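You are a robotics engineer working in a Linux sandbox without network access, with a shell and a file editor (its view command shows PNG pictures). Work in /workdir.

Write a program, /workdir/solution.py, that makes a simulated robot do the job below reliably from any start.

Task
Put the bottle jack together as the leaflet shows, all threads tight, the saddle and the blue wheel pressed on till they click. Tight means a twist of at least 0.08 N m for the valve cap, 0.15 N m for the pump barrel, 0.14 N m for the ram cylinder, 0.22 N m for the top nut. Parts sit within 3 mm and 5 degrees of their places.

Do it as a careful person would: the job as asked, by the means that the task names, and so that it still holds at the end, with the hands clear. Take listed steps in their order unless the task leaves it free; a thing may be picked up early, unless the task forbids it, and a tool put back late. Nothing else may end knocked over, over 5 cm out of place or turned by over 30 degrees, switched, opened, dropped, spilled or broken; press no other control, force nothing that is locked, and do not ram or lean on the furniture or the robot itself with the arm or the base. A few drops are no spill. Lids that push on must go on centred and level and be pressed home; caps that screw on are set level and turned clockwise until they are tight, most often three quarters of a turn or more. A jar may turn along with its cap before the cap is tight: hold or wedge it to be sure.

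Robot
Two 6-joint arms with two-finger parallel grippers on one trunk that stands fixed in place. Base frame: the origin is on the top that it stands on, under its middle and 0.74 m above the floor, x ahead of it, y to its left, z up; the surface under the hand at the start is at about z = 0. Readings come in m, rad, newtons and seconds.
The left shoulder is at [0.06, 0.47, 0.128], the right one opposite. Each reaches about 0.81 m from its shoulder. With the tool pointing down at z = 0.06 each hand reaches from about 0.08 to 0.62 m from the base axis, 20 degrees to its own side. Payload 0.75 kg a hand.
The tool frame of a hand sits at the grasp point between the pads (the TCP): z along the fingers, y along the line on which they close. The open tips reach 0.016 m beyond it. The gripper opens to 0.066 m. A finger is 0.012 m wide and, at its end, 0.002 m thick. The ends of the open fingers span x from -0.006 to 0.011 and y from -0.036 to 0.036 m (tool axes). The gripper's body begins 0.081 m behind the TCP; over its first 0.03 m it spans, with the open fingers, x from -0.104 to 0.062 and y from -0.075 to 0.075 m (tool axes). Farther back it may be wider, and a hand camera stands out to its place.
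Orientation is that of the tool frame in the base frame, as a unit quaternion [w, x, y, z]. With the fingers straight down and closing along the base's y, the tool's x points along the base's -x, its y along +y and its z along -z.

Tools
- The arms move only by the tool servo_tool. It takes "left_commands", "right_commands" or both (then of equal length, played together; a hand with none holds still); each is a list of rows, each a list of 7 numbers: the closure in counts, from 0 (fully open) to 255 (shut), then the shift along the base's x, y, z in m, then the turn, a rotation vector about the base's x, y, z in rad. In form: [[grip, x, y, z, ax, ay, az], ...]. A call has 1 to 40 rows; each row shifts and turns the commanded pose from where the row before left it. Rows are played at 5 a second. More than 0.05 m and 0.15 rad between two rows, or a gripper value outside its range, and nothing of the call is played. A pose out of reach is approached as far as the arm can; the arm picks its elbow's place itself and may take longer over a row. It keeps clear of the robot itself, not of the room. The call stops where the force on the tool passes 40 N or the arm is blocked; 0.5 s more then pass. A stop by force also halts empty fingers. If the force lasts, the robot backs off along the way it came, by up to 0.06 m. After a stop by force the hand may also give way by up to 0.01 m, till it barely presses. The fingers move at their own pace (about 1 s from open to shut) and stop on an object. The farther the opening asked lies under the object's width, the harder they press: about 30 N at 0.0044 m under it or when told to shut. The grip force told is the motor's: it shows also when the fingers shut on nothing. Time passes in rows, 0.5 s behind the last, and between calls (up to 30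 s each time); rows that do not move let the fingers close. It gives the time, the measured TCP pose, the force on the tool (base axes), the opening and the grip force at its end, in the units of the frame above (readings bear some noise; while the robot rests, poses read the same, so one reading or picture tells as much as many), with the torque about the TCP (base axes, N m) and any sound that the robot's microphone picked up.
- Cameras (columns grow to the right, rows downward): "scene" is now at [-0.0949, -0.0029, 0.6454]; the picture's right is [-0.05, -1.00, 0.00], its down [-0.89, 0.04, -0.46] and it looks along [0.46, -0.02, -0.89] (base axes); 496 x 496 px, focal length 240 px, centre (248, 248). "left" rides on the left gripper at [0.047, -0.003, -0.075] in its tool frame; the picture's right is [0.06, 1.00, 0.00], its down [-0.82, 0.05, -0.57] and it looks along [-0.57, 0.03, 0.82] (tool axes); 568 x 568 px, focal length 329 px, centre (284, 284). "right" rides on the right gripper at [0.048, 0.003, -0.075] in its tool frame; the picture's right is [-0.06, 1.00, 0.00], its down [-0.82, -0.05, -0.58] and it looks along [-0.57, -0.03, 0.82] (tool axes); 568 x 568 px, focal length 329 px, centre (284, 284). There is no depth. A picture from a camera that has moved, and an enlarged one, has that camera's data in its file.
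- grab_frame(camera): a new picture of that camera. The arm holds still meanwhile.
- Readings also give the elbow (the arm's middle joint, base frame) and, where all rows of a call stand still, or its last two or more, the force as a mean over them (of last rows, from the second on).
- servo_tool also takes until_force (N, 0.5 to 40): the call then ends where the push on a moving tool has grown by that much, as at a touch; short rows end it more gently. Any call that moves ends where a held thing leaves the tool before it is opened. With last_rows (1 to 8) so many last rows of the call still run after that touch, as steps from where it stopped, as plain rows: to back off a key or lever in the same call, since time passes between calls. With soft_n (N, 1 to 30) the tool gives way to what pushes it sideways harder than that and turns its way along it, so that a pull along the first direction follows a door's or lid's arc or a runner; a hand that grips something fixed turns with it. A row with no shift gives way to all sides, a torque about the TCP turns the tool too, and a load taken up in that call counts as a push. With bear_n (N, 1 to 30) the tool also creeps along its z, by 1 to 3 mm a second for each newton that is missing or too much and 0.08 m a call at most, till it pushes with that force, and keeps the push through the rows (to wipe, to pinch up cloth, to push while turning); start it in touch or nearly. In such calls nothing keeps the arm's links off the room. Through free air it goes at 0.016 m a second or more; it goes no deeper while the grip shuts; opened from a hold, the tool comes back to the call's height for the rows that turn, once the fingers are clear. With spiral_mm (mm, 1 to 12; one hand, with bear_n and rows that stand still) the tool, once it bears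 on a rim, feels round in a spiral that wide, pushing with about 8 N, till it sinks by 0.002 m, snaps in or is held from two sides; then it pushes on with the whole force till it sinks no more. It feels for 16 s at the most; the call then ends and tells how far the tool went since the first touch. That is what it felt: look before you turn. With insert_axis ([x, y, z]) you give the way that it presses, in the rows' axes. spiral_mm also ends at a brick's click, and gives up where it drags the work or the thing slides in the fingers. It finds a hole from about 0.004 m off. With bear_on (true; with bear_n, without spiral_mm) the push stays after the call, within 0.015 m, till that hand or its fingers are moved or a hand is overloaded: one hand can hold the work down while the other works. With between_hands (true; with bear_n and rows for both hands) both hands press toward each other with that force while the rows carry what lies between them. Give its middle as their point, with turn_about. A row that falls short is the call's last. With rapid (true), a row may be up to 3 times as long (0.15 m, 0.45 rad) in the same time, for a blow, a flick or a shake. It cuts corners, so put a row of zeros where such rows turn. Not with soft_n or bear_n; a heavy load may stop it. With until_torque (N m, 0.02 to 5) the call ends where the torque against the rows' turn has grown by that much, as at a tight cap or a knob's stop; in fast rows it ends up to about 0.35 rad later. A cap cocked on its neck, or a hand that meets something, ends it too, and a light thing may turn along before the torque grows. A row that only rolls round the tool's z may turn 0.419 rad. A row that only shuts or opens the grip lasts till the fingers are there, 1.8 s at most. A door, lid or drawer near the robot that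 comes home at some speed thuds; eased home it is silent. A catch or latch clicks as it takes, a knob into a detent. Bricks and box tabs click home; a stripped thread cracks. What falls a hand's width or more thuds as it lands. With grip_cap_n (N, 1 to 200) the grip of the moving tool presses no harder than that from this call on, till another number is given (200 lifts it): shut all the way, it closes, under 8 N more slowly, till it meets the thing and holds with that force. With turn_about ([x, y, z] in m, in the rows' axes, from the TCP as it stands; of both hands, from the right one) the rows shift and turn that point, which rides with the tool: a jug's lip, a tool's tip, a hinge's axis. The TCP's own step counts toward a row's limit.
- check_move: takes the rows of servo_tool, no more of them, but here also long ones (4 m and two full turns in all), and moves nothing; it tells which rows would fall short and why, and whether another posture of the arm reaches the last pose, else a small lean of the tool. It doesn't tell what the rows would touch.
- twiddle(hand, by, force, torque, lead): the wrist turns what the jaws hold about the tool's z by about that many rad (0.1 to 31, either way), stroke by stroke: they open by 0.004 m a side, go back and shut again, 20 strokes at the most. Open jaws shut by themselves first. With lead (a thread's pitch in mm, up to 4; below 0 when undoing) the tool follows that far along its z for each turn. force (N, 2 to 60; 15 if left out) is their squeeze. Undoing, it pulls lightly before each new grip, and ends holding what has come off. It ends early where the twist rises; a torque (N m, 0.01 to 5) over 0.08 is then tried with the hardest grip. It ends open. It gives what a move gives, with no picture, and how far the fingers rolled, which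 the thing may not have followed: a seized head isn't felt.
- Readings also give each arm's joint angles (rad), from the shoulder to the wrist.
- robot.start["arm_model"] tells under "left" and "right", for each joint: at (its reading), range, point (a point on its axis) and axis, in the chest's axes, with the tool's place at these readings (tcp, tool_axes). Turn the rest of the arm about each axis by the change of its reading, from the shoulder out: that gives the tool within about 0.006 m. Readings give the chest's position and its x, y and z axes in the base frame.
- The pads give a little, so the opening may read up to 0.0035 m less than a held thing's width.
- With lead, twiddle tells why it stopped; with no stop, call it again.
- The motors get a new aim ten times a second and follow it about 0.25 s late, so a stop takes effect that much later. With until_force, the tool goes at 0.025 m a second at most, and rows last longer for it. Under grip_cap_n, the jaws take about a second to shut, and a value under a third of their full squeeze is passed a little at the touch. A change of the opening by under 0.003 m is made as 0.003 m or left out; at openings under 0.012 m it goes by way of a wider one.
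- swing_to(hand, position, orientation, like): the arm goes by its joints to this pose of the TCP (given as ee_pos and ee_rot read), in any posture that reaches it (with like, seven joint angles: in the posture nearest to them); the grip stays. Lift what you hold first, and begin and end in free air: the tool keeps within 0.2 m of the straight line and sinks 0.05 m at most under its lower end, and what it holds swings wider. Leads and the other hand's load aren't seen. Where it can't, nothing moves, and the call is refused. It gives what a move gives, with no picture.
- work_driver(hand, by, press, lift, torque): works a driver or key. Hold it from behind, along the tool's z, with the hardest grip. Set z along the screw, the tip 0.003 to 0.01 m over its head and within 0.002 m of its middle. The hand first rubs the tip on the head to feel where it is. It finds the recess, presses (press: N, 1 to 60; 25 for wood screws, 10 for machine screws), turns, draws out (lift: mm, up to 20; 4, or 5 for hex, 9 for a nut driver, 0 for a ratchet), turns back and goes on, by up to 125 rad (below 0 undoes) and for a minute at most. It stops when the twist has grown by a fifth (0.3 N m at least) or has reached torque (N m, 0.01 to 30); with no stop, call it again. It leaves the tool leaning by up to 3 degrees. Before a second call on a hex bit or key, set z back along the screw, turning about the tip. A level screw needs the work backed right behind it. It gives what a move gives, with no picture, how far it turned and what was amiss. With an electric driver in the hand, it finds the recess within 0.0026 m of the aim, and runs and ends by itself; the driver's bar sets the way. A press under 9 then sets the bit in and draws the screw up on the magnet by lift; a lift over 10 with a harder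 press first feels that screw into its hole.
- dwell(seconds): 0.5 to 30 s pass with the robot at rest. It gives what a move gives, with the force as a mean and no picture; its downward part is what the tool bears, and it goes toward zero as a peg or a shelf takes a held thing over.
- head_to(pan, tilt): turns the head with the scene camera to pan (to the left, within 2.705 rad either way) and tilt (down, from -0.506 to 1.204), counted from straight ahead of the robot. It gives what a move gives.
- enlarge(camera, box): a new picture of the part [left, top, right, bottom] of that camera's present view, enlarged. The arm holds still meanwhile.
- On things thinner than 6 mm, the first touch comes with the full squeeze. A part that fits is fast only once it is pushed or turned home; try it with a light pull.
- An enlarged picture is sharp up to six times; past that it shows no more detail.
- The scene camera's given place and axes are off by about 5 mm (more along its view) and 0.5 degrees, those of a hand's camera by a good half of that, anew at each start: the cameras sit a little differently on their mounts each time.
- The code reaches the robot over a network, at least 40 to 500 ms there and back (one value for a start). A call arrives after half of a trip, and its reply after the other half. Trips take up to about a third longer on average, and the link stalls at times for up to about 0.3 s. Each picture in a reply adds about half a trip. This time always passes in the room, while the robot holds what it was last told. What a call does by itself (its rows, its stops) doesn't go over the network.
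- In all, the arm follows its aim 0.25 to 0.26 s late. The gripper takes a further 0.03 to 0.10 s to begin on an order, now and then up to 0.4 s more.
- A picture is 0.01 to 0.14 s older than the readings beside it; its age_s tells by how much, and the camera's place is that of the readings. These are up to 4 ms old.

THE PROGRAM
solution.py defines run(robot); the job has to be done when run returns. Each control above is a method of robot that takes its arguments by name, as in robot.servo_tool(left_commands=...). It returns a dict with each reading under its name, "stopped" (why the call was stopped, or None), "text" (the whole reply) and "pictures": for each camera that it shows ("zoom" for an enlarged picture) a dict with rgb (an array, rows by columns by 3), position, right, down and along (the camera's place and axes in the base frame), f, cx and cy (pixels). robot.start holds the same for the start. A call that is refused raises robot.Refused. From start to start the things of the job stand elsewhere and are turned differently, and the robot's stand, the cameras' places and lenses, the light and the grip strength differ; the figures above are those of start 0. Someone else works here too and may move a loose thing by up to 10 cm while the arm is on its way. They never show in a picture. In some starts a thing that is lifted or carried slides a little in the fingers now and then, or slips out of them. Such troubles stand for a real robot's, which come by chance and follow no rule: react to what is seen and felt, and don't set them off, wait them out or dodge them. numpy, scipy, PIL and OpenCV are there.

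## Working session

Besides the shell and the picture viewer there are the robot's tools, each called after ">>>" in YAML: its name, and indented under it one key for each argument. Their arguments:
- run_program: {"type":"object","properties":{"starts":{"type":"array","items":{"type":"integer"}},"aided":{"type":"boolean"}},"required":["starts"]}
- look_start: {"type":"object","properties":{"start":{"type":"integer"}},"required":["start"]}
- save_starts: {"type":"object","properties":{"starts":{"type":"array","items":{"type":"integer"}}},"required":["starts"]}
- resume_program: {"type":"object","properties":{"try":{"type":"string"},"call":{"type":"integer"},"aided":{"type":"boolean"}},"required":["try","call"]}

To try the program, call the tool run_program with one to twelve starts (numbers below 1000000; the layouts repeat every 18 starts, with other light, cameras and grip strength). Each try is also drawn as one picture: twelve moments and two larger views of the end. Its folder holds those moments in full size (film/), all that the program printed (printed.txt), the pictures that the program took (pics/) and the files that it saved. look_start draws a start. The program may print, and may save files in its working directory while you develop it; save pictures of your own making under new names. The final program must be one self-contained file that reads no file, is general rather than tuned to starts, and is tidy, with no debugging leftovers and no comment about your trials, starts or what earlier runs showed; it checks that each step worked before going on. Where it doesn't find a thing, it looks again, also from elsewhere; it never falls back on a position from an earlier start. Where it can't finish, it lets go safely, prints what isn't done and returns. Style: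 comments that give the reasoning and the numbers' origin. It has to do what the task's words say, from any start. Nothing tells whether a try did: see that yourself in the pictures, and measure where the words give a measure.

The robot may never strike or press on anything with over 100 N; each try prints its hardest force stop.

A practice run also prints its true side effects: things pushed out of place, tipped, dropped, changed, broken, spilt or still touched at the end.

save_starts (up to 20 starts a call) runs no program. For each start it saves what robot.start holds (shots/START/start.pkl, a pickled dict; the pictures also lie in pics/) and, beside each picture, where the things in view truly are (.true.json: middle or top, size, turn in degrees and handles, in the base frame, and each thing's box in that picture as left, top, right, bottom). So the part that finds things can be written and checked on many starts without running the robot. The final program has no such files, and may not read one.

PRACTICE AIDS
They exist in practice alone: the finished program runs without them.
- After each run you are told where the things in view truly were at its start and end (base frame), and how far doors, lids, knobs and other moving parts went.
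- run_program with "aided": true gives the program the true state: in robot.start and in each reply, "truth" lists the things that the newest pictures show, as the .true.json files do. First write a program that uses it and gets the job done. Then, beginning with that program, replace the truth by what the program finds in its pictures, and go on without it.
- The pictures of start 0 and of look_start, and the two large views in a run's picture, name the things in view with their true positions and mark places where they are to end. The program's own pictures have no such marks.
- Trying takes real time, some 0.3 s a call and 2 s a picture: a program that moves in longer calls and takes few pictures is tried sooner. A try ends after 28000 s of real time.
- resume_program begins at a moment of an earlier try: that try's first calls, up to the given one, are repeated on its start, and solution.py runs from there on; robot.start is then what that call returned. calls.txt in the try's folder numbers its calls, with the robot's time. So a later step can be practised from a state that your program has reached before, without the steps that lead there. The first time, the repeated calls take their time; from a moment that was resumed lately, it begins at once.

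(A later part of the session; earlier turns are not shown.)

```bash
cd /workdir/dev; cat m8*.py
```

```text
# ---------------------------------------------------------------- where to take hold

PAD = np.array([2, 0, 10]) * MM   # the middle of the pads' flat ends, in the tool's axes

# For each kind: its width between the fingers and the places along its axis at which it may be taken,
# in mm, the best first. They leave the fingertips clear of what the part goes into.
HOLDS = {
    "valve": (10.6, [22.5, 13]), "cap": (28.1, [15]), "washer": (26.5, [1.5]), "barrel": (25, [32, 22]),
    "seal": (3, [4]), "cylinder": (30.7, [100, 62]), "ram": (22, [126, 80]), "tank": (49, [72, 50]),
    "nut": (46.2, [14]), "wheel": (24, [11.5]), "saddle": (31, [10.5]), "spring": (22, [14.5, 10]),
    "plunger": (25, [40]), "lever": (15.8, [52]), "pin": (20, [46]), "handle": (22, [95]), "base": (2 * FORK, [40]),
}
RINGS = ("washer", "seal")
FLUSH = 7   # the place at which a ring is taken from the bare table: the fingertips are level with its underside
# The twist that the task asks for in N m, and the thread's pitch in mm.
SCREWED = {"cap": (0.08, 1.5), "barrel": (0.15, 1.5), "cylinder": (0.14, 2), "nut": (0.22, 2)}
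# Weight in N and height of its middle in mm, of the parts heavy enough to swivel between the fingers.
HEAVY = {"cylinder": (3.3, 57), "ram": (4.1, 70), "tank": (3.2, 45), "nut": (2.3, 12), "lever": (2.0, 50), "handle": (1.6, 85)}
WALL = 24.6   # a seal squashes in a grip across it, so it is taken by its wall, this many mm from its middle
CLICKED = ("wheel", "saddle")
# Lines of sight over the part of a hand's picture that the fingers leave free.
SIGHTS = unit([(x, y, 1) for x in np.linspace(-0.75, 0.75, 9) for y in np.linspace(-0.75, -0.05, 5)])


def opening(width):
    """How far the fingers open to leave a part. Inside a seal there is little room, but its wall must be free to tip over."""
    return min(OPEN, width + (0.0065 if width < 0.006 else 0.01))


def stroke(kind):
    """By how much the hand turns to and fro when it screws; beside the barrel the post is in the way."""
    return 0.56 if kind == "barrel" else np.pi / 3


class Seat:
    """A part's place in the base's axes. It comes from the side that way points to, and starts to
    go in depth before it; from clear before it on, the hand is free to go any way. A light push
    leaves it short of its place by the length of a thread or a catch, or, for a thin ring, by what
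    the fingertips stand out."""

    def __init__(self, kind, at, depth, clear=0, short=0, axis=Z, way=None, stand_off=0):
        self.kind, self.T = kind, pose(np.array(at) * MM, swing(Z, axis))
        self.entry = shifted(self.T, axis * stand_off * MM)
        self.depth, self.clear, self.short = depth * MM, max(depth, clear) * MM, short * MM
        self.way = axis if way is None else way
        self.high_seal = kind == "seal" and at[2] > PLATE
        self.solids = [solid.placed(self.T) for solid in SHAPE[kind]]


# The leaflet's steps 2 to 17.
STEPS = [
    *(Seat("valve", (*port, PLATE), 13.7) for port in PORTS),
    *(Seat("cap", (*port, 23.5), 8.2, 18, short=4.5) for port in PORTS),
    Seat("washer", (*STUD, PLATE), 12.8, short=5),
    Seat("barrel", (*STUD, 20.3), 10.5, short=4.5),
    Seat("seal", (*RING, PLATE), 15, short=15),
    Seat("cylinder", (*RING, PLATE), 11.2, short=6),
    Seat("ram", (*RING, PLATE), 115),
    Seat("tank", (*RING, 23), 30, 141),
    Seat("seal", (*RING, 109), 34.5, 55.5, short=34.5),
    Seat("nut", (*RING, 114.5), 18.5, 50, short=8),
    Seat("wheel", (*WHEEL_STUD, 22.3), 10.4, short=3),
    Seat("saddle", (*RING, 154.5), 9.5, short=3),
    Seat("spring", (*STUD, 56), 5),
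    Seat("plunger", (*STUD, 40.5), 20.5, 36),
    Seat("lever", (14, 0, PIVOT[2]), 17.5, axis=X, way=Z, stand_off=6),
    Seat("pin", (PIVOT[0], 19.5, PIVOT[2]), 34, axis=-Y),
    Seat("handle", (83, 0, PIVOT[2]), 38, axis=X),
]


def drawn_back(tool, by):
    return nudged(tool, [0, 0, -by, 0, 0, 0])


def hold_on(station, lean, aside, roll):
    """The tool's pose in a part's axes. With no lean it comes from the part's far end."""
    return pose((0, 0, station * MM), turn(Z * roll) @ DOWN @ turn(Y * lean)) @ pose(Y * aside * MM - PAD)


def rolls(kind, seated):
    """The turns about its axis at which a part can be held. Only square to the post can the hand work the barrel."""
    return np.arange(0, FULL, HALF if kind == "lever" or kind == "barrel" and seated else FULL / 6 if kind == "nut" else 15 * DEG)


def ways_to_hold(kind, T):
    """The holds on a part that lies at T, each with what it costs to take a lesser place on the part."""
    stations = [FLUSH] if kind in RINGS and T[2, 3] < 0.01 else HOLDS[kind][1]
    return [((station, lean * DEG, aside), 0.2 * rank) for lean in sorted(range(-165, 181, 15), key=abs)
            for rank, station in enumerate(stations) for aside in ((WALL, -WALL) if kind == "seal" else (0,))]


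class Site:
    """A pose at which a part lies, or is to be set, and how well each arm can hold it there."""

    def __init__(self, rooms, kind, T, seat=None, base=None):
        self.rooms, self.kind, self.T, self.seat, self.base = rooms, kind, T, seat, base
        self.width = HOLDS[kind][0] * MM
        self.known = {}

    def stations(self, tool):
        """The poses that the tool passes, from the hold on outward."""
        if self.seat is not None:
            out = self.base.T[:3, :3] @ self.seat.way
            last = 0 if self.kind in SCREWED or self.kind in CLICKED else self.seat.short
            way = [shifted(tool, out * d) for d in (last, self.seat.depth, self.seat.clear + 0.02)]
            return way + [drawn_back(way[0], 0.045)]
        return [tool, drawn_back(tool, 0.03), drawn_back(tool, 0.07), shifted(tool, Z * 0.04)]

    def strain(self, arm, tool):
        """How awkward that pose of the tool is for the arm, and its joint angles on the way out."""
        tilt = np.arccos(np.clip(-tool[2, 2], -1, 1))
        if abs(tool[2, 1]) > 0.1 or tilt > 70 * DEG or (self.seat and self.kind in SCREWED and tilt > 5 * DEG):
            return np.inf, None
        way = np.array([arm.joints(T) for T in self.stations(tool)])
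        if self.seat and self.kind in SCREWED:
            way = np.vstack([way, way[0] + np.outer([-0.5, 0.5], np.eye(6)[5]) * stroke(self.kind)])
        spare = min(map(leeway, way))
        # A load makes the arm hang, so that its aim is straighter than the elbow is.
        weight, bend = HEAVY.get(self.kind, (0, 0))[0], way[:, 2].min() - CRANK
        if spare < 0 or bend < 0.4 + 0.05 * weight or np.abs(way - way[0]).max() > 1.5:
            return np.inf, None
        stretch = (1 + 3 * weight) * max(0, 0.95 - bend) ** 2
        # The weights that the elbow, the wrist and the tool bring to bear on the shoulder, which stalls at some 12 N m.
        elbow, wrist, _ = links(arm.shoulder, way[0])
        levers = (np.array([elbow, wrist, tool[:3, 3]]) - arm.shoulder[:3, 3]) @ turn(Z * way[0][0]) @ X
        stretch += 2 * max(0, levers @ [9.3, 8.8, 3.9 + weight] - 10.5) ** 2
        return tilt ** 2 + stretch + 0.03 * abs(way[0][5]) + 3 * max(0, 0.15 - spare), way

    def squeeze(self, arm, way):
        """How little room the hand has on that way. The fingertips may come closer to things than the rest."""
        room, least = self.rooms[arm], 0.012
        width = opening(self.width) if self.seat else min(OPEN, self.width + 0.008)
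        if self.seat and self.seat.high_seal:
            width = 2 * self.width   # the fingers open only once the hand leans
        for q in way:
            least = room.clearance(q, width, enough=least, tips=False)
            if least < 1.5 * MM:
                return np.inf
        tips = min(room.clearance(way[0], w, enough=0.008) for w in (width, self.width))
        if tips < (-1.5 * MM if self.seat else 0):
            return np.inf
        return 0.5 * (1 - least / 0.012) ** 2 + 0.25 * (1 - tips / 0.008) ** 2

    def admits(self, arm, tool):
        """Whether the arm reaches that pose of the tool, and has room there."""
        way = [arm.joints(T) for T in self.stations(tool)]
        return min(map(leeway, way)) > 0 and self.squeeze(arm, way) < np.inf

    def leaned(self, arm, tool):
        """To get a seal down past the cylinder, the hand leans outward about the wall that it holds, by the slope
        of a finger's back. Gives that pose, or None if the arm can't take it."""
        wall = carry(tool, PAD)
        outward = unit((wall - self.T[:3, 3]) * [1, 1, 0])
        leaned = pose(wall - outward * 0.5 * MM, np.cross(Z, outward) * 25 * DEG) @ pose(-wall) @ tool
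        way = [arm.joints(T) for T in (shifted(leaned, Z * self.seat.short), leaned, drawn_back(leaned, 0.05))]
        if min(map(leeway, way)) > 0 and self.rooms[arm].clearance(way[0], self.width, enough=MM, tips=False) > 0:
            return leaned
        return None

    def blindness(self, arm, tool):
        """How badly the hand's camera sees the base when the part is about to go in."""
        if self.seat is None:
            return 0
        camera = self.stations(tool)[1] @ arm.mount
        far = cast([(self.base.solids, inv(camera) @ self.base.T)], SIGHTS)[0]
        near = np.mean(far < 0.07)
        return 2 * near + max(0, 0.5 - 1.5 * (np.mean(far < np.inf) - near))

    def best(self, arm, hold):
        """The least cost of a hold over the rolls about the part's axis, and the tool's pose for it."""
        if (arm, hold) not in self.known:
            best = np.inf, None
            weight, height = HEAVY.get(self.kind, (0, 0))
            # The pads bear a twist of some 0.06 N m.
            if weight * abs(hold[0] - height) * MM * np.hypot(*self.T[:2, 2]) < 0.06:
                tools = [self.T @ hold_on(*hold, roll) for roll in rolls(self.kind, self.seat)]
                for (cost, way), tool in sorted(((self.strain(arm, T), T) for T in tools), key=lambda offer: offer[0][0]):
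                    if cost >= best[0] - 0.01:
                        break
                    cost += self.blindness(arm, tool)
                    if self.seat and self.seat.high_seal and self.leaned(arm, tool) is None:
                        cost += 0.4
                    if cost < best[0]:
                        best = min(best, (cost + self.squeeze(arm, way), tool), key=lambda offer: offer[0])
            self.known[arm, hold] = best
        return self.known[arm, hold]

    def workable(self, bound=np.inf):
        return any(self.best(arm, hold)[0] + extra < bound for hold, extra in ways_to_hold(self.kind, self.T) for arm in self.rooms)


class Move:
    """The easiest way to take a part from one site to another, if there is one under the bound."""

    def __init__(self, start, goal, bound=np.inf):
        self.start, self.goal, self.cost = start, goal, np.inf
        for (hold, cost), arm in itertools.product(ways_to_hold(start.kind, start.T), start.rooms):
            for site in sorted((start, goal), key=lambda site: not site.known):
                if cost < min(bound, self.cost):
                    cost += site.best(arm, hold)[0]
            if cost < min(bound, self.cost):
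                self.cost, self.arm, self.hold = cost, arm, hold
                self.take, self.leave = start.best(arm, hold)[1], goal.best(arm, hold)[1]


def cheapest(moves):
    return min(moves, key=lambda move: move.cost)


def rooms_of(bench, bodies):
    return {arm: Room(arm, bodies) for arm in bench.arms.values()}


def sites_of(rooms, thing):
    """A loose thing's site; two, if it lies and either end may go first."""
    flips = [overturned(EITHER_WAY[thing.kind])] if thing.either_way and abs(thing.T[2, 2]) < 0.5 else []
    return [Site(rooms, thing.kind, thing.T @ flip) for flip in [np.eye(4), *flips]]


def seat_site(rooms, seat, base):
    return Site(rooms, seat.kind, base.T @ seat.entry, seat, base)


def stages(rooms, kind, near, lift=0.0):
    """Sites on the table at which a part can be set down: at eight spots with room around them, near to given points."""
    room = next(iter(rooms.values()))
    grid = [np.array([x, y, 0]) for x in np.arange(0.1, 0.55, 0.025) for y in np.arange(-0.4, 0.41, 0.025)]
    gaps = [room.gap(p + np.outer([0.02, 0.08], Z), enough=0.1, table=False) for p in grid]
    merits = [gap - 0.1 * min(np.linalg.norm(p - n) for n in near) - 0.1 * abs(p[1]) for p, gap in zip(grid, gaps)]
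    spots = []
    for k in np.argsort(merits)[::-1]:
        if gaps[k] > 0.035 and len(spots) < 8 and all(np.linalg.norm(grid[k] - p) > 0.07 for p in spots):
            spots.append(grid[k])
    rests = [rest for rest, _ in RESTS[kind] if rest[2, 2] > -0.5 and carry(rest, skin_of(kind))[:, 2].min() < 5 * MM]
    poses = [pose(spot + Z * lift, Z * yaw) @ rest for spot in spots for rest in rests
             for yaw in (np.arange(0, FULL, 45 * DEG) if abs(rest[2, 2]) < 0.5 else [0])]
    return [Site(rooms, kind, T) for T in poses if room.gap(carry(T, skin_of(kind)), table=False) > 0.02]


def first_move(bench, thing, seat):
    """The first move of the easiest route to the seat. A part that lies the wrong way, or out of
    reach of the arm that can fit it, is set down on the table on the way, once or twice."""
    rooms = rooms_of(bench, bench.bodies(without=[thing]))
    starts, goal = sites_of(rooms, thing), seat_site(rooms, seat, bench.base)
    best = cheapest(Move(start, goal) for start in starts)
    least, stop = best.cost, 1.5   # a stop on the way costs as much as a tool that leans by 70 degrees
    if least < stop + 0.5:
        return best
    reached, leading = [], []
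    for stage in sorted(stages(rooms, thing.kind, [thing.centre, bench.base.centre]), key=lambda stage: -stage.T[2, 2]):
        if least < 3.5 * stop and stage.T[2, 2] < 0.5 < goal.T[2, 2]:
            break
        first = cheapest(Move(start, stage, least - stop) for start in starts)
        last = Move(stage, goal, least - stop)
        reached, leading = reached + [first], leading + [last]
        detour = sum(np.linalg.norm((stage.T - end.T)[:2, 3]) for end in (starts[0], goal)) - np.linalg.norm((goal.T - thing.T)[:2, 3])
        if first.cost + stop + last.cost + detour < least:
            best, least = first, first.cost + stop + last.cost + detour
    for first, last in sorted(itertools.product(reached, leading), key=lambda pair: pair[0].cost + pair[1].cost):
        ends = first.cost + last.cost + 2 * stop
        if least > max(3.5 * stop, ends) and Move(first.goal, last.start, least - ends).cost < least - ends:
            return first
    if least == np.inf:
        raise Trouble("there is no way to bring the %s to its place" % thing.kind)
    return best


def blocker(bench, thing, seat):
    """The loose part, if any, that keeps the hands from a thing or from its seat."""
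    for where in [thing.centre] + ([carry(bench.base.T, seat.T[:3, 3])] if seat else []):
        near = sorted((t for t in bench.loose if t is not thing), key=lambda t: np.linalg.norm((t.centre - where)[:2]))
        for count in range(min(len(near), 6) + 1):
            rooms = rooms_of(bench, bench.bodies(without=[thing, *near[:count]]))
            sites = sites_of(rooms, thing) if np.array_equal(where, thing.centre) else [seat_site(rooms, seat, bench.base)]
            if any(site.workable() for site in sites):
                if count:
                    return near[count - 1]
                break
    return None


def move_aside(bench, thing, places):
    """The move that takes a thing out of the way, and a hand's width from the base at each of its places."""
    bodies = bench.bodies(without=[thing])
    spots = stages(rooms_of(bench, bodies + [([box(RED, -110, 110, -70, 70, 0, 60)], B) for B in places]
                            + [([rod(RED, 50, 0, 60)], upright(thing.T))]), thing.kind, [thing.centre])
    rooms = rooms_of(bench, bodies)
    starts, best = sites_of(rooms, thing), None
    for spot in spots:
        move = cheapest(Move(start, Site(rooms, thing.kind, spot.T), best.cost if best else np.inf) for start in starts)
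        if move.cost < np.inf:
            best = move
    if best is None:
        raise Trouble("the %s is in the way and can't be moved" % thing.kind)
    return best


# ---------------------------------------------------------------- where the base is to stand

def handle_room(bench, B):
    """How much room the handle has on its way into a base at B."""
    seat = STEPS[-1]
    axis = carry(B @ seat.T, np.outer(np.linspace(0.02, 0.165 + seat.clear + 0.024, 12), Z))
    return Room(bench.arms["left"], [thing.body for thing in bench.fixtures]).gap(axis, 0.012)


def suits(bench, B, bound):
    """Whether all steps that are left can be done on a base at B, none with a cost over the bound.
    Rings can't be handed over, as they are hard to take from the bare table."""
    if handle_room(bench, B) < 0.008:
        return False
    base = Thing("base", B)
    rings = [thing for thing in bench.loose if thing.kind in RINGS and thing.T[2, 3] > 0.01]
    for n, seat in reversed(list(enumerate(bench.to_fit))):
        base.fitted = bench.base.fitted + [solid for earlier in bench.to_fit[:n] for solid in earlier.solids]
        rooms = rooms_of(bench, [thing.body for thing in [base, *bench.fixtures]])
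        site = seat_site(rooms, seat, base)
        if not site.workable(bound) or any(Move(Site(rooms, ring.kind, ring.T), site, bound).cost > bound
                                           for ring in rings if ring.kind == seat.kind):
            log("unsuited", seat.kind, B[:2, 3], yaw_of(B) / DEG)
            return False
    return True


class Slide:
    """The easiest way to slide the base to a goal, held low on its post. It is too heavy to be lifted."""

    def __init__(self, bench, goal):
        self.goal, self.cost = goal, np.inf
        self.places = [between(bench.base.T, goal, share) for share in np.linspace(0, 1, 7)]
        fixed = [thing.body for thing in bench.fixtures]
        sites = [Site(rooms_of(bench, fixed + [(bench.base.solids, B)]), "base", B) for B in self.places]
        for arm, lean, roll in itertools.product(bench.arms.values(), range(-45, 46, 15), range(0, 360, 90)):
            hold = pose(X * 22 * MM) @ hold_on(HOLDS["base"][1][0], lean * DEG, 0, roll * DEG)
            strains, ways = zip(*(site.strain(arm, site.T @ hold) for site in sites))
            # Pulling takes the arm's strength as a load does, so it keeps its elbow bent.
            if max(strains) < np.inf and np.abs(np.diff([way[0] for way in ways], axis=0)).max() < 1:
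                cost = max(strains) + 6 * max(0, 0.95 + CRANK - min(way[0][2] for way in ways)) ** 2
                if cost < self.cost:
                    cost += max(site.squeeze(arm, way) for site, way in zip(sites, ways))
                if cost < self.cost:
                    self.cost, self.arm, self.hold, self.ways = cost, arm, hold, ways

    def in_the_way(self, bench):
        """The loose things that the base or the hand would meet."""
        def meets_hand(thing):
            room = Room(self.arm, [thing.body])
            return any(room.clearance(q, 0.05, enough=0.008) < 0.008 for q in [*self.ways[0], *self.ways[-1], *(w[0] for w in self.ways)])

        return [thing for thing in bench.loose if swept(self.places, carry(thing.T, skin_of(thing.kind))).any() or meets_hand(thing)]


def swept(places, points):
    """Which points come within 12 mm of the base's plate at one of its places."""
    return np.any([np.all(np.abs(carry(inv(B), points)[:, :2]) < [0.099, 0.059], axis=1) for B in places], axis=0)


def best_slide(bench):
    """The least slide after which the base suits all steps well, if there is one. The left arm has to reach the
    base's middle with a bent elbow, as the rings are on its side. A part that is in the way counts like 8 cm of sliding."""
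    start, room = bench.base.T, Room(bench.arms["left"], [thing.body for thing in bench.fixtures])
    rack = next((thing.centre for thing in bench.loose if thing.kind in RINGS), start[:3, 3])
    shoulder = bench.nearer_arm(rack).shoulder[:3, 3]
    skins = [carry(thing.T, skin_of(thing.kind)[::3]) for thing in bench.loose]
    rim, offers = np.array([(x, y, 10) for x, y in rounded(87, 47, 12)] + [(x, y, 10) for x in (-40, 0, 40) for y in (-47, 47)]) * MM, []
    for dx, dy, yaw in itertools.product(np.arange(-0.2, 0.21, 0.025), np.arange(-0.2, 0.21, 0.025), np.arange(-120, 121, 15) * DEG):
        B = shifted(start, [dx, dy, 0]) @ pose(rot=Z * yaw)
        if 0.28 < np.linalg.norm((carry(B, [RING[0] * MM, 0, 0]) - shoulder)[:2]) < 0.475 and handle_room(bench, B) > 0.03:
            places = [between(start, B, share) for share in np.linspace(0, 1, 5)]
            if room.gap(np.vstack([carry(place, rim) for place in places[1:]]), table=False) > 0.015:
                hits = np.add.reduceat(swept(places, np.vstack(skins)), np.cumsum([0] + [len(skin) for skin in skins[:-1]]))
                length = np.hypot(dx, dy) + 0.08 * abs(yaw)
                offers.append((length + 0.08 * np.count_nonzero(hits), length, B))
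    best, least = None, np.inf
    for guess, length, B in sorted(offers, key=lambda offer: offer[0])[:80]:
        if guess < least - 0.01:
            slide = Slide(bench, B)
            cost = length + 0.08 * len(slide.in_the_way(bench)) if slide.cost < np.inf else np.inf
            if cost < least - 0.01 and suits(bench, B, 1.35):
                best, least = slide, cost
    return best
```

```bash
cd /workdir/dev; sed -n 282,476p m9_job.py
```

```text
            log("slide", slide.arm.side, slide.cost, (slide.goal - self.base.T)[:2, 3], wrap(yaw_of(slide.goal) - yaw_of(self.base.T)) / DEG, [t.kind for t in slide.in_the_way(self)])
            for _ in range(12):
                for thing in slide.in_the_way(self)[:1]:
                    self.set_aside(thing, slide.places)
            if slide.in_the_way(self):
                raise Trouble("the base's way can't be cleared")
            self.slide_base(slide)


# ---------------------------------------------------------------- the job

PATIENCE = 7200   # seconds after which no step is tried anew; the job takes about a third of that


class Job(Hands):

    def fetch(self, seat):
        """Take a part for that seat, by way of the table if need be. Gives the arm, and its tool's pose at the seat."""
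        for arm in self.arms.values():
            if arm.load:
                site = seat_site({arm: Room(arm, self.bodies())}, seat, self.base)
                cost, tool = site.best(arm, arm.hold) if arm.load[0].kind == seat.kind else (np.inf, None)
                if cost < np.inf:
                    return arm, tool
                self.set_down(arm)
        for _ in range(12):
            things = [thing for thing in self.loose if thing.kind == seat.kind]
            if not things:
                raise Trouble("the %s is not to be seen" % seat.kind)
            thing = min(things, key=lambda thing: np.linalg.norm(thing.centre - self.base.centre))
            other = blocker(self, thing, seat)
            if other:
                self.set_aside(other, [self.base.T])
                continue
            move = first_move(self, thing, seat)
            log("plan", seat.kind, move.cost, move.arm.side, "tilts", [round(np.arccos(np.clip(-T[2, 2], -1, 1)) / DEG) for T in (move.take, move.leave)], "to", move.goal.T[:3, 3] * 1e3, "cam", (inv(self.base.T) @ move.leave)[:2, 0], "hold", move.hold)
            if self.pick(thing, move):
                if move.goal.seat:
                    return move.arm, move.leave
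                self.put(move.arm, move.goal.T, move.leave)
        raise Trouble("the %s can't be taken" % seat.kind)

    def bring(self, arm, seat, tool):
        """Bring the load to just before its seat. Gives the tool's pose with it seated."""
        out = self.base.T[:3, :3] @ seat.way
        self.park(self.other(arm))
        self.travel(arm, arm.joints(shifted(self.aim(arm, self.base.T @ seat.entry, tool), out * (seat.clear + 0.024))))
        base = None
        for back in (seat.clear + 0.012, seat.depth + 0.002):
            pic = arm.look()
            swivelled = self.check_load(arm, pic)
            base = self.check_base(arm, pic, base)
            tool = self.aim(arm, base @ seat.entry, tool)
            if swivelled and not seat_site({arm: self.room(arm)}, seat, self.base).admits(arm, tool):
                raise Trouble("the %s has swivelled in the fingers" % seat.kind)
            self.advance(arm, tool, out, back)
        for _ in range(4):
            left, aside = self.miss(arm, tool, out)
            if aside > 0.5 * MM:
                arm.step_to(shifted(tool, out * max(left - 0.5 * MM, seat.depth + 0.7 * MM)))
                log("trim", state(arm, tool, out))
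        return tool

    @staticmethod
    def miss(arm, tool, out):
        """How far the load's leading end is from where it is with the tool at that pose: along the way in, and across it."""
        end = arm.load[1][:3, 3]
        off = carry(arm.T, end) - carry(tool, end)
        return off @ out, np.linalg.norm(np.cross(off, out))

    def advance(self, arm, tool, out, back, tries=2):
        """Go in till the tool is that far back from a pose. Steps that all go the same way leave the joints' friction
        as it is, so each takes out what the last one strayed by. It ends where the hand doesn't follow."""
        left, stuck = self.miss(arm, tool, out)[0], 0
        for _ in range(40):
            if left < back + MM or stuck == tries:
                break
            was = left
            arm.step_to(shifted(tool, out * max(back, left - np.clip(0.4 * (left - back), 0.003, 0.014))))
            left = self.miss(arm, tool, out)[0]
            stuck = stuck + 1 if left > was - 0.7 * MM else 0
            log("advance", state(arm, tool, out))

    def push_in(self, arm, seat, tool):
        """Push the load in lightly. Where it catches on a rim, feel round for the way in. Gives how far it is short of its seat."""
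        out = self.base.T[:3, :3] @ seat.way

        def left():
            return self.miss(arm, tool, out)[0]

        # Under the spiral's 8 N a washer or a spring would swivel out of the fingers.
        frail = seat.kind in ("washer", "spring")
        self.advance(arm, tool, out, seat.depth - 0.003, tries=1 if frail else 2)
        for radius in (0, 1.7, 2.5, 3.3, 4) if frail else (0, 3, 4):
            if radius and frail:
                reply = self.circle(arm, radius * MM)
                log("circle", state(arm, tool, out, reply))
            elif radius:
                reply = self.bear(arm, -out, 8, spiral_mm=radius)
                log("spiral", state(arm, tool, out, reply))
            was = np.inf
            for _ in range(12):
                if left() > was - 0.5 * MM:
                    break
                was = left()
                # A push strays sideways, so a long bore is followed in steps once the part is in it.
                if seat.short + 0.02 < was < seat.depth - 0.008:
                    self.advance(arm, tool, out, seat.short + 0.01)
                reply = self.bear(arm, -out, 2 if frail else 4, 1 + np.clip(left() - seat.short, 0, 0.016) / 0.016)
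                log("bear", state(arm, tool, out, reply))
            # Fingers that have taken a valve low meet the port first; let go, it drops the rest.
            if left() < seat.short + (7 if seat.kind == "valve" else 2.5) * MM:
                return left()
        raise Trouble("the %s does not go in" % seat.kind)

    def push_lever_home(self, arm, seat, tool):
        """Slide the lever along the fork's floor up to its back wall, which brings the holes in line."""
        out = self.base.T[:3, 0]
        home = shifted(tool, -out * np.linalg.norm(seat.entry - seat.T) + Z * self.miss(arm, tool, Z)[0])
        self.ease(arm)
        self.advance(arm, home, out, 0)
        for _ in range(2):
            reply = self.bear(arm, -out, 3)
            log("home", state(arm, home, out, reply))

    def lower_seal(self, arm, seat, tool):
        """There is no room for a finger between a seal and its spigot, so it has to drop the last bit."""
        leaned = seat_site({arm: self.room(arm)}, seat, self.base).leaned(arm, tool) if seat.high_seal else None
        if leaned is None:
            log("no lean")
            return arm.step_to(shifted(tool, Z * seat.short))
        arm.line_to(shifted(leaned, Z * (seat.short + 0.002)), speed=0.01)
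        self.advance(arm, leaned, Z, 0.0095)
        log("leaned", state(arm, leaned, Z))
        return arm.step_to(shifted(leaned, Z * 0.0085))

    def withdraw(self, arm, seat):
        """Get a hand clear of whatever it was at, with its load if it has one."""
        if arm.load:
            out = self.base.T[:3, :3] @ seat.way
            off = (arm.T @ arm.load[1] - self.base.T @ seat.entry)[:3, 3]
            start, far = arm.T, seat.clear + 0.02 - off @ out
            if np.linalg.norm(np.cross(off, out)) > 0.015 or far < 0:
                out, far = Z, max(0, 0.05 - carry(arm.T @ arm.load[1], skin_of(arm.load[0].kind))[:, 2].min())
            self.ease(arm)
            for by in np.arange(0.005, far + 0.01, 0.012):
                arm.step_to(shifted(start, out * by))
        elif self.room(arm).clearance(arm.q, arm.width) < 0.012 or arm.T[2, 3] < 0.15:
            self.let_go(arm)

    def insert(self, seat):
        """Fetch the part and put it on its seat. Gives the arm, which still holds it, and its tool's pose."""
        for last in (False, False, True):
            arm, tool = self.fetch(seat)
            tool, thing = self.bring(arm, seat, tool), arm.load[0]
            self.clicks = arm.clicks
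            if seat.kind == "seal":
                self.lower_seal(arm, seat, tool)
                return arm, tool
            short = self.push_in(arm, seat, tool)
            # The cylinder's ends look alike, but only one has a thread. The other sinks to the floor of the ring.
            if seat.kind != "cylinder" or short > 0.4 * seat.short or not thing.either_way or last:
                return arm, tool
            self.withdraw(arm, seat)
            self.set_down(arm)
            thing.T, thing.either_way = thing.T @ overturned(EITHER_WAY["cylinder"]), False

    def free_roll(self, arm, tool, width):
        """How far the open hand can roll back and forth from that pose, within its range and without touching."""
        room, q, roll = self.room(arm), arm.joints(tool), np.eye(6)[5]

        def free(angle):
            return leeway(q + roll * angle) > 0 and room.clearance(q + roll * angle, width, enough=0.005, tips=False) > 2 * MM

        return [max([0, *itertools.takewhile(free, sign * np.arange(0.04, HALF, 0.04))], key=abs) for sign in (-1, 1)]

    def screw(self, arm, seat, tool):
        """Turn the part till it is tight, in strokes as long as there is room for."""
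        kind, (torque, pitch) = seat.kind, SCREWED[seat.kind]
        size, (station, *_) = HOLDS[kind]
        width = min(OPEN, (size + (18 if kind == "nut" else 12)) * MM)
        thread = FULL * seat.short / (pitch * MM)

        def rolled(T, angle, down=0.0):
            return T @ pose(PAD + Z * down, Z * angle) @ pose(-PAD)

        # Each stroke starts with the pads squarely on the part's axis.
        square = self.base.T @ seat.T @ hold_on(station, 0, 0, 0)
        square = rolled(square, yaw_of(inv(square) @ tool))
        low, high = self.free_roll(arm, square, width)
        low, high = min(low, -stroke(kind) / 2), max(high, stroke(kind) / 2)
        low = max(low, min(-HALF / 2, high - HALF) - 0.6 * (kind == "nut"))
        flats = FULL / 6 if kind == "nut" else 0.01   # the fingers must come back onto the nut's flats
        log("strokes", low, high)
        self.ease(arm)
```

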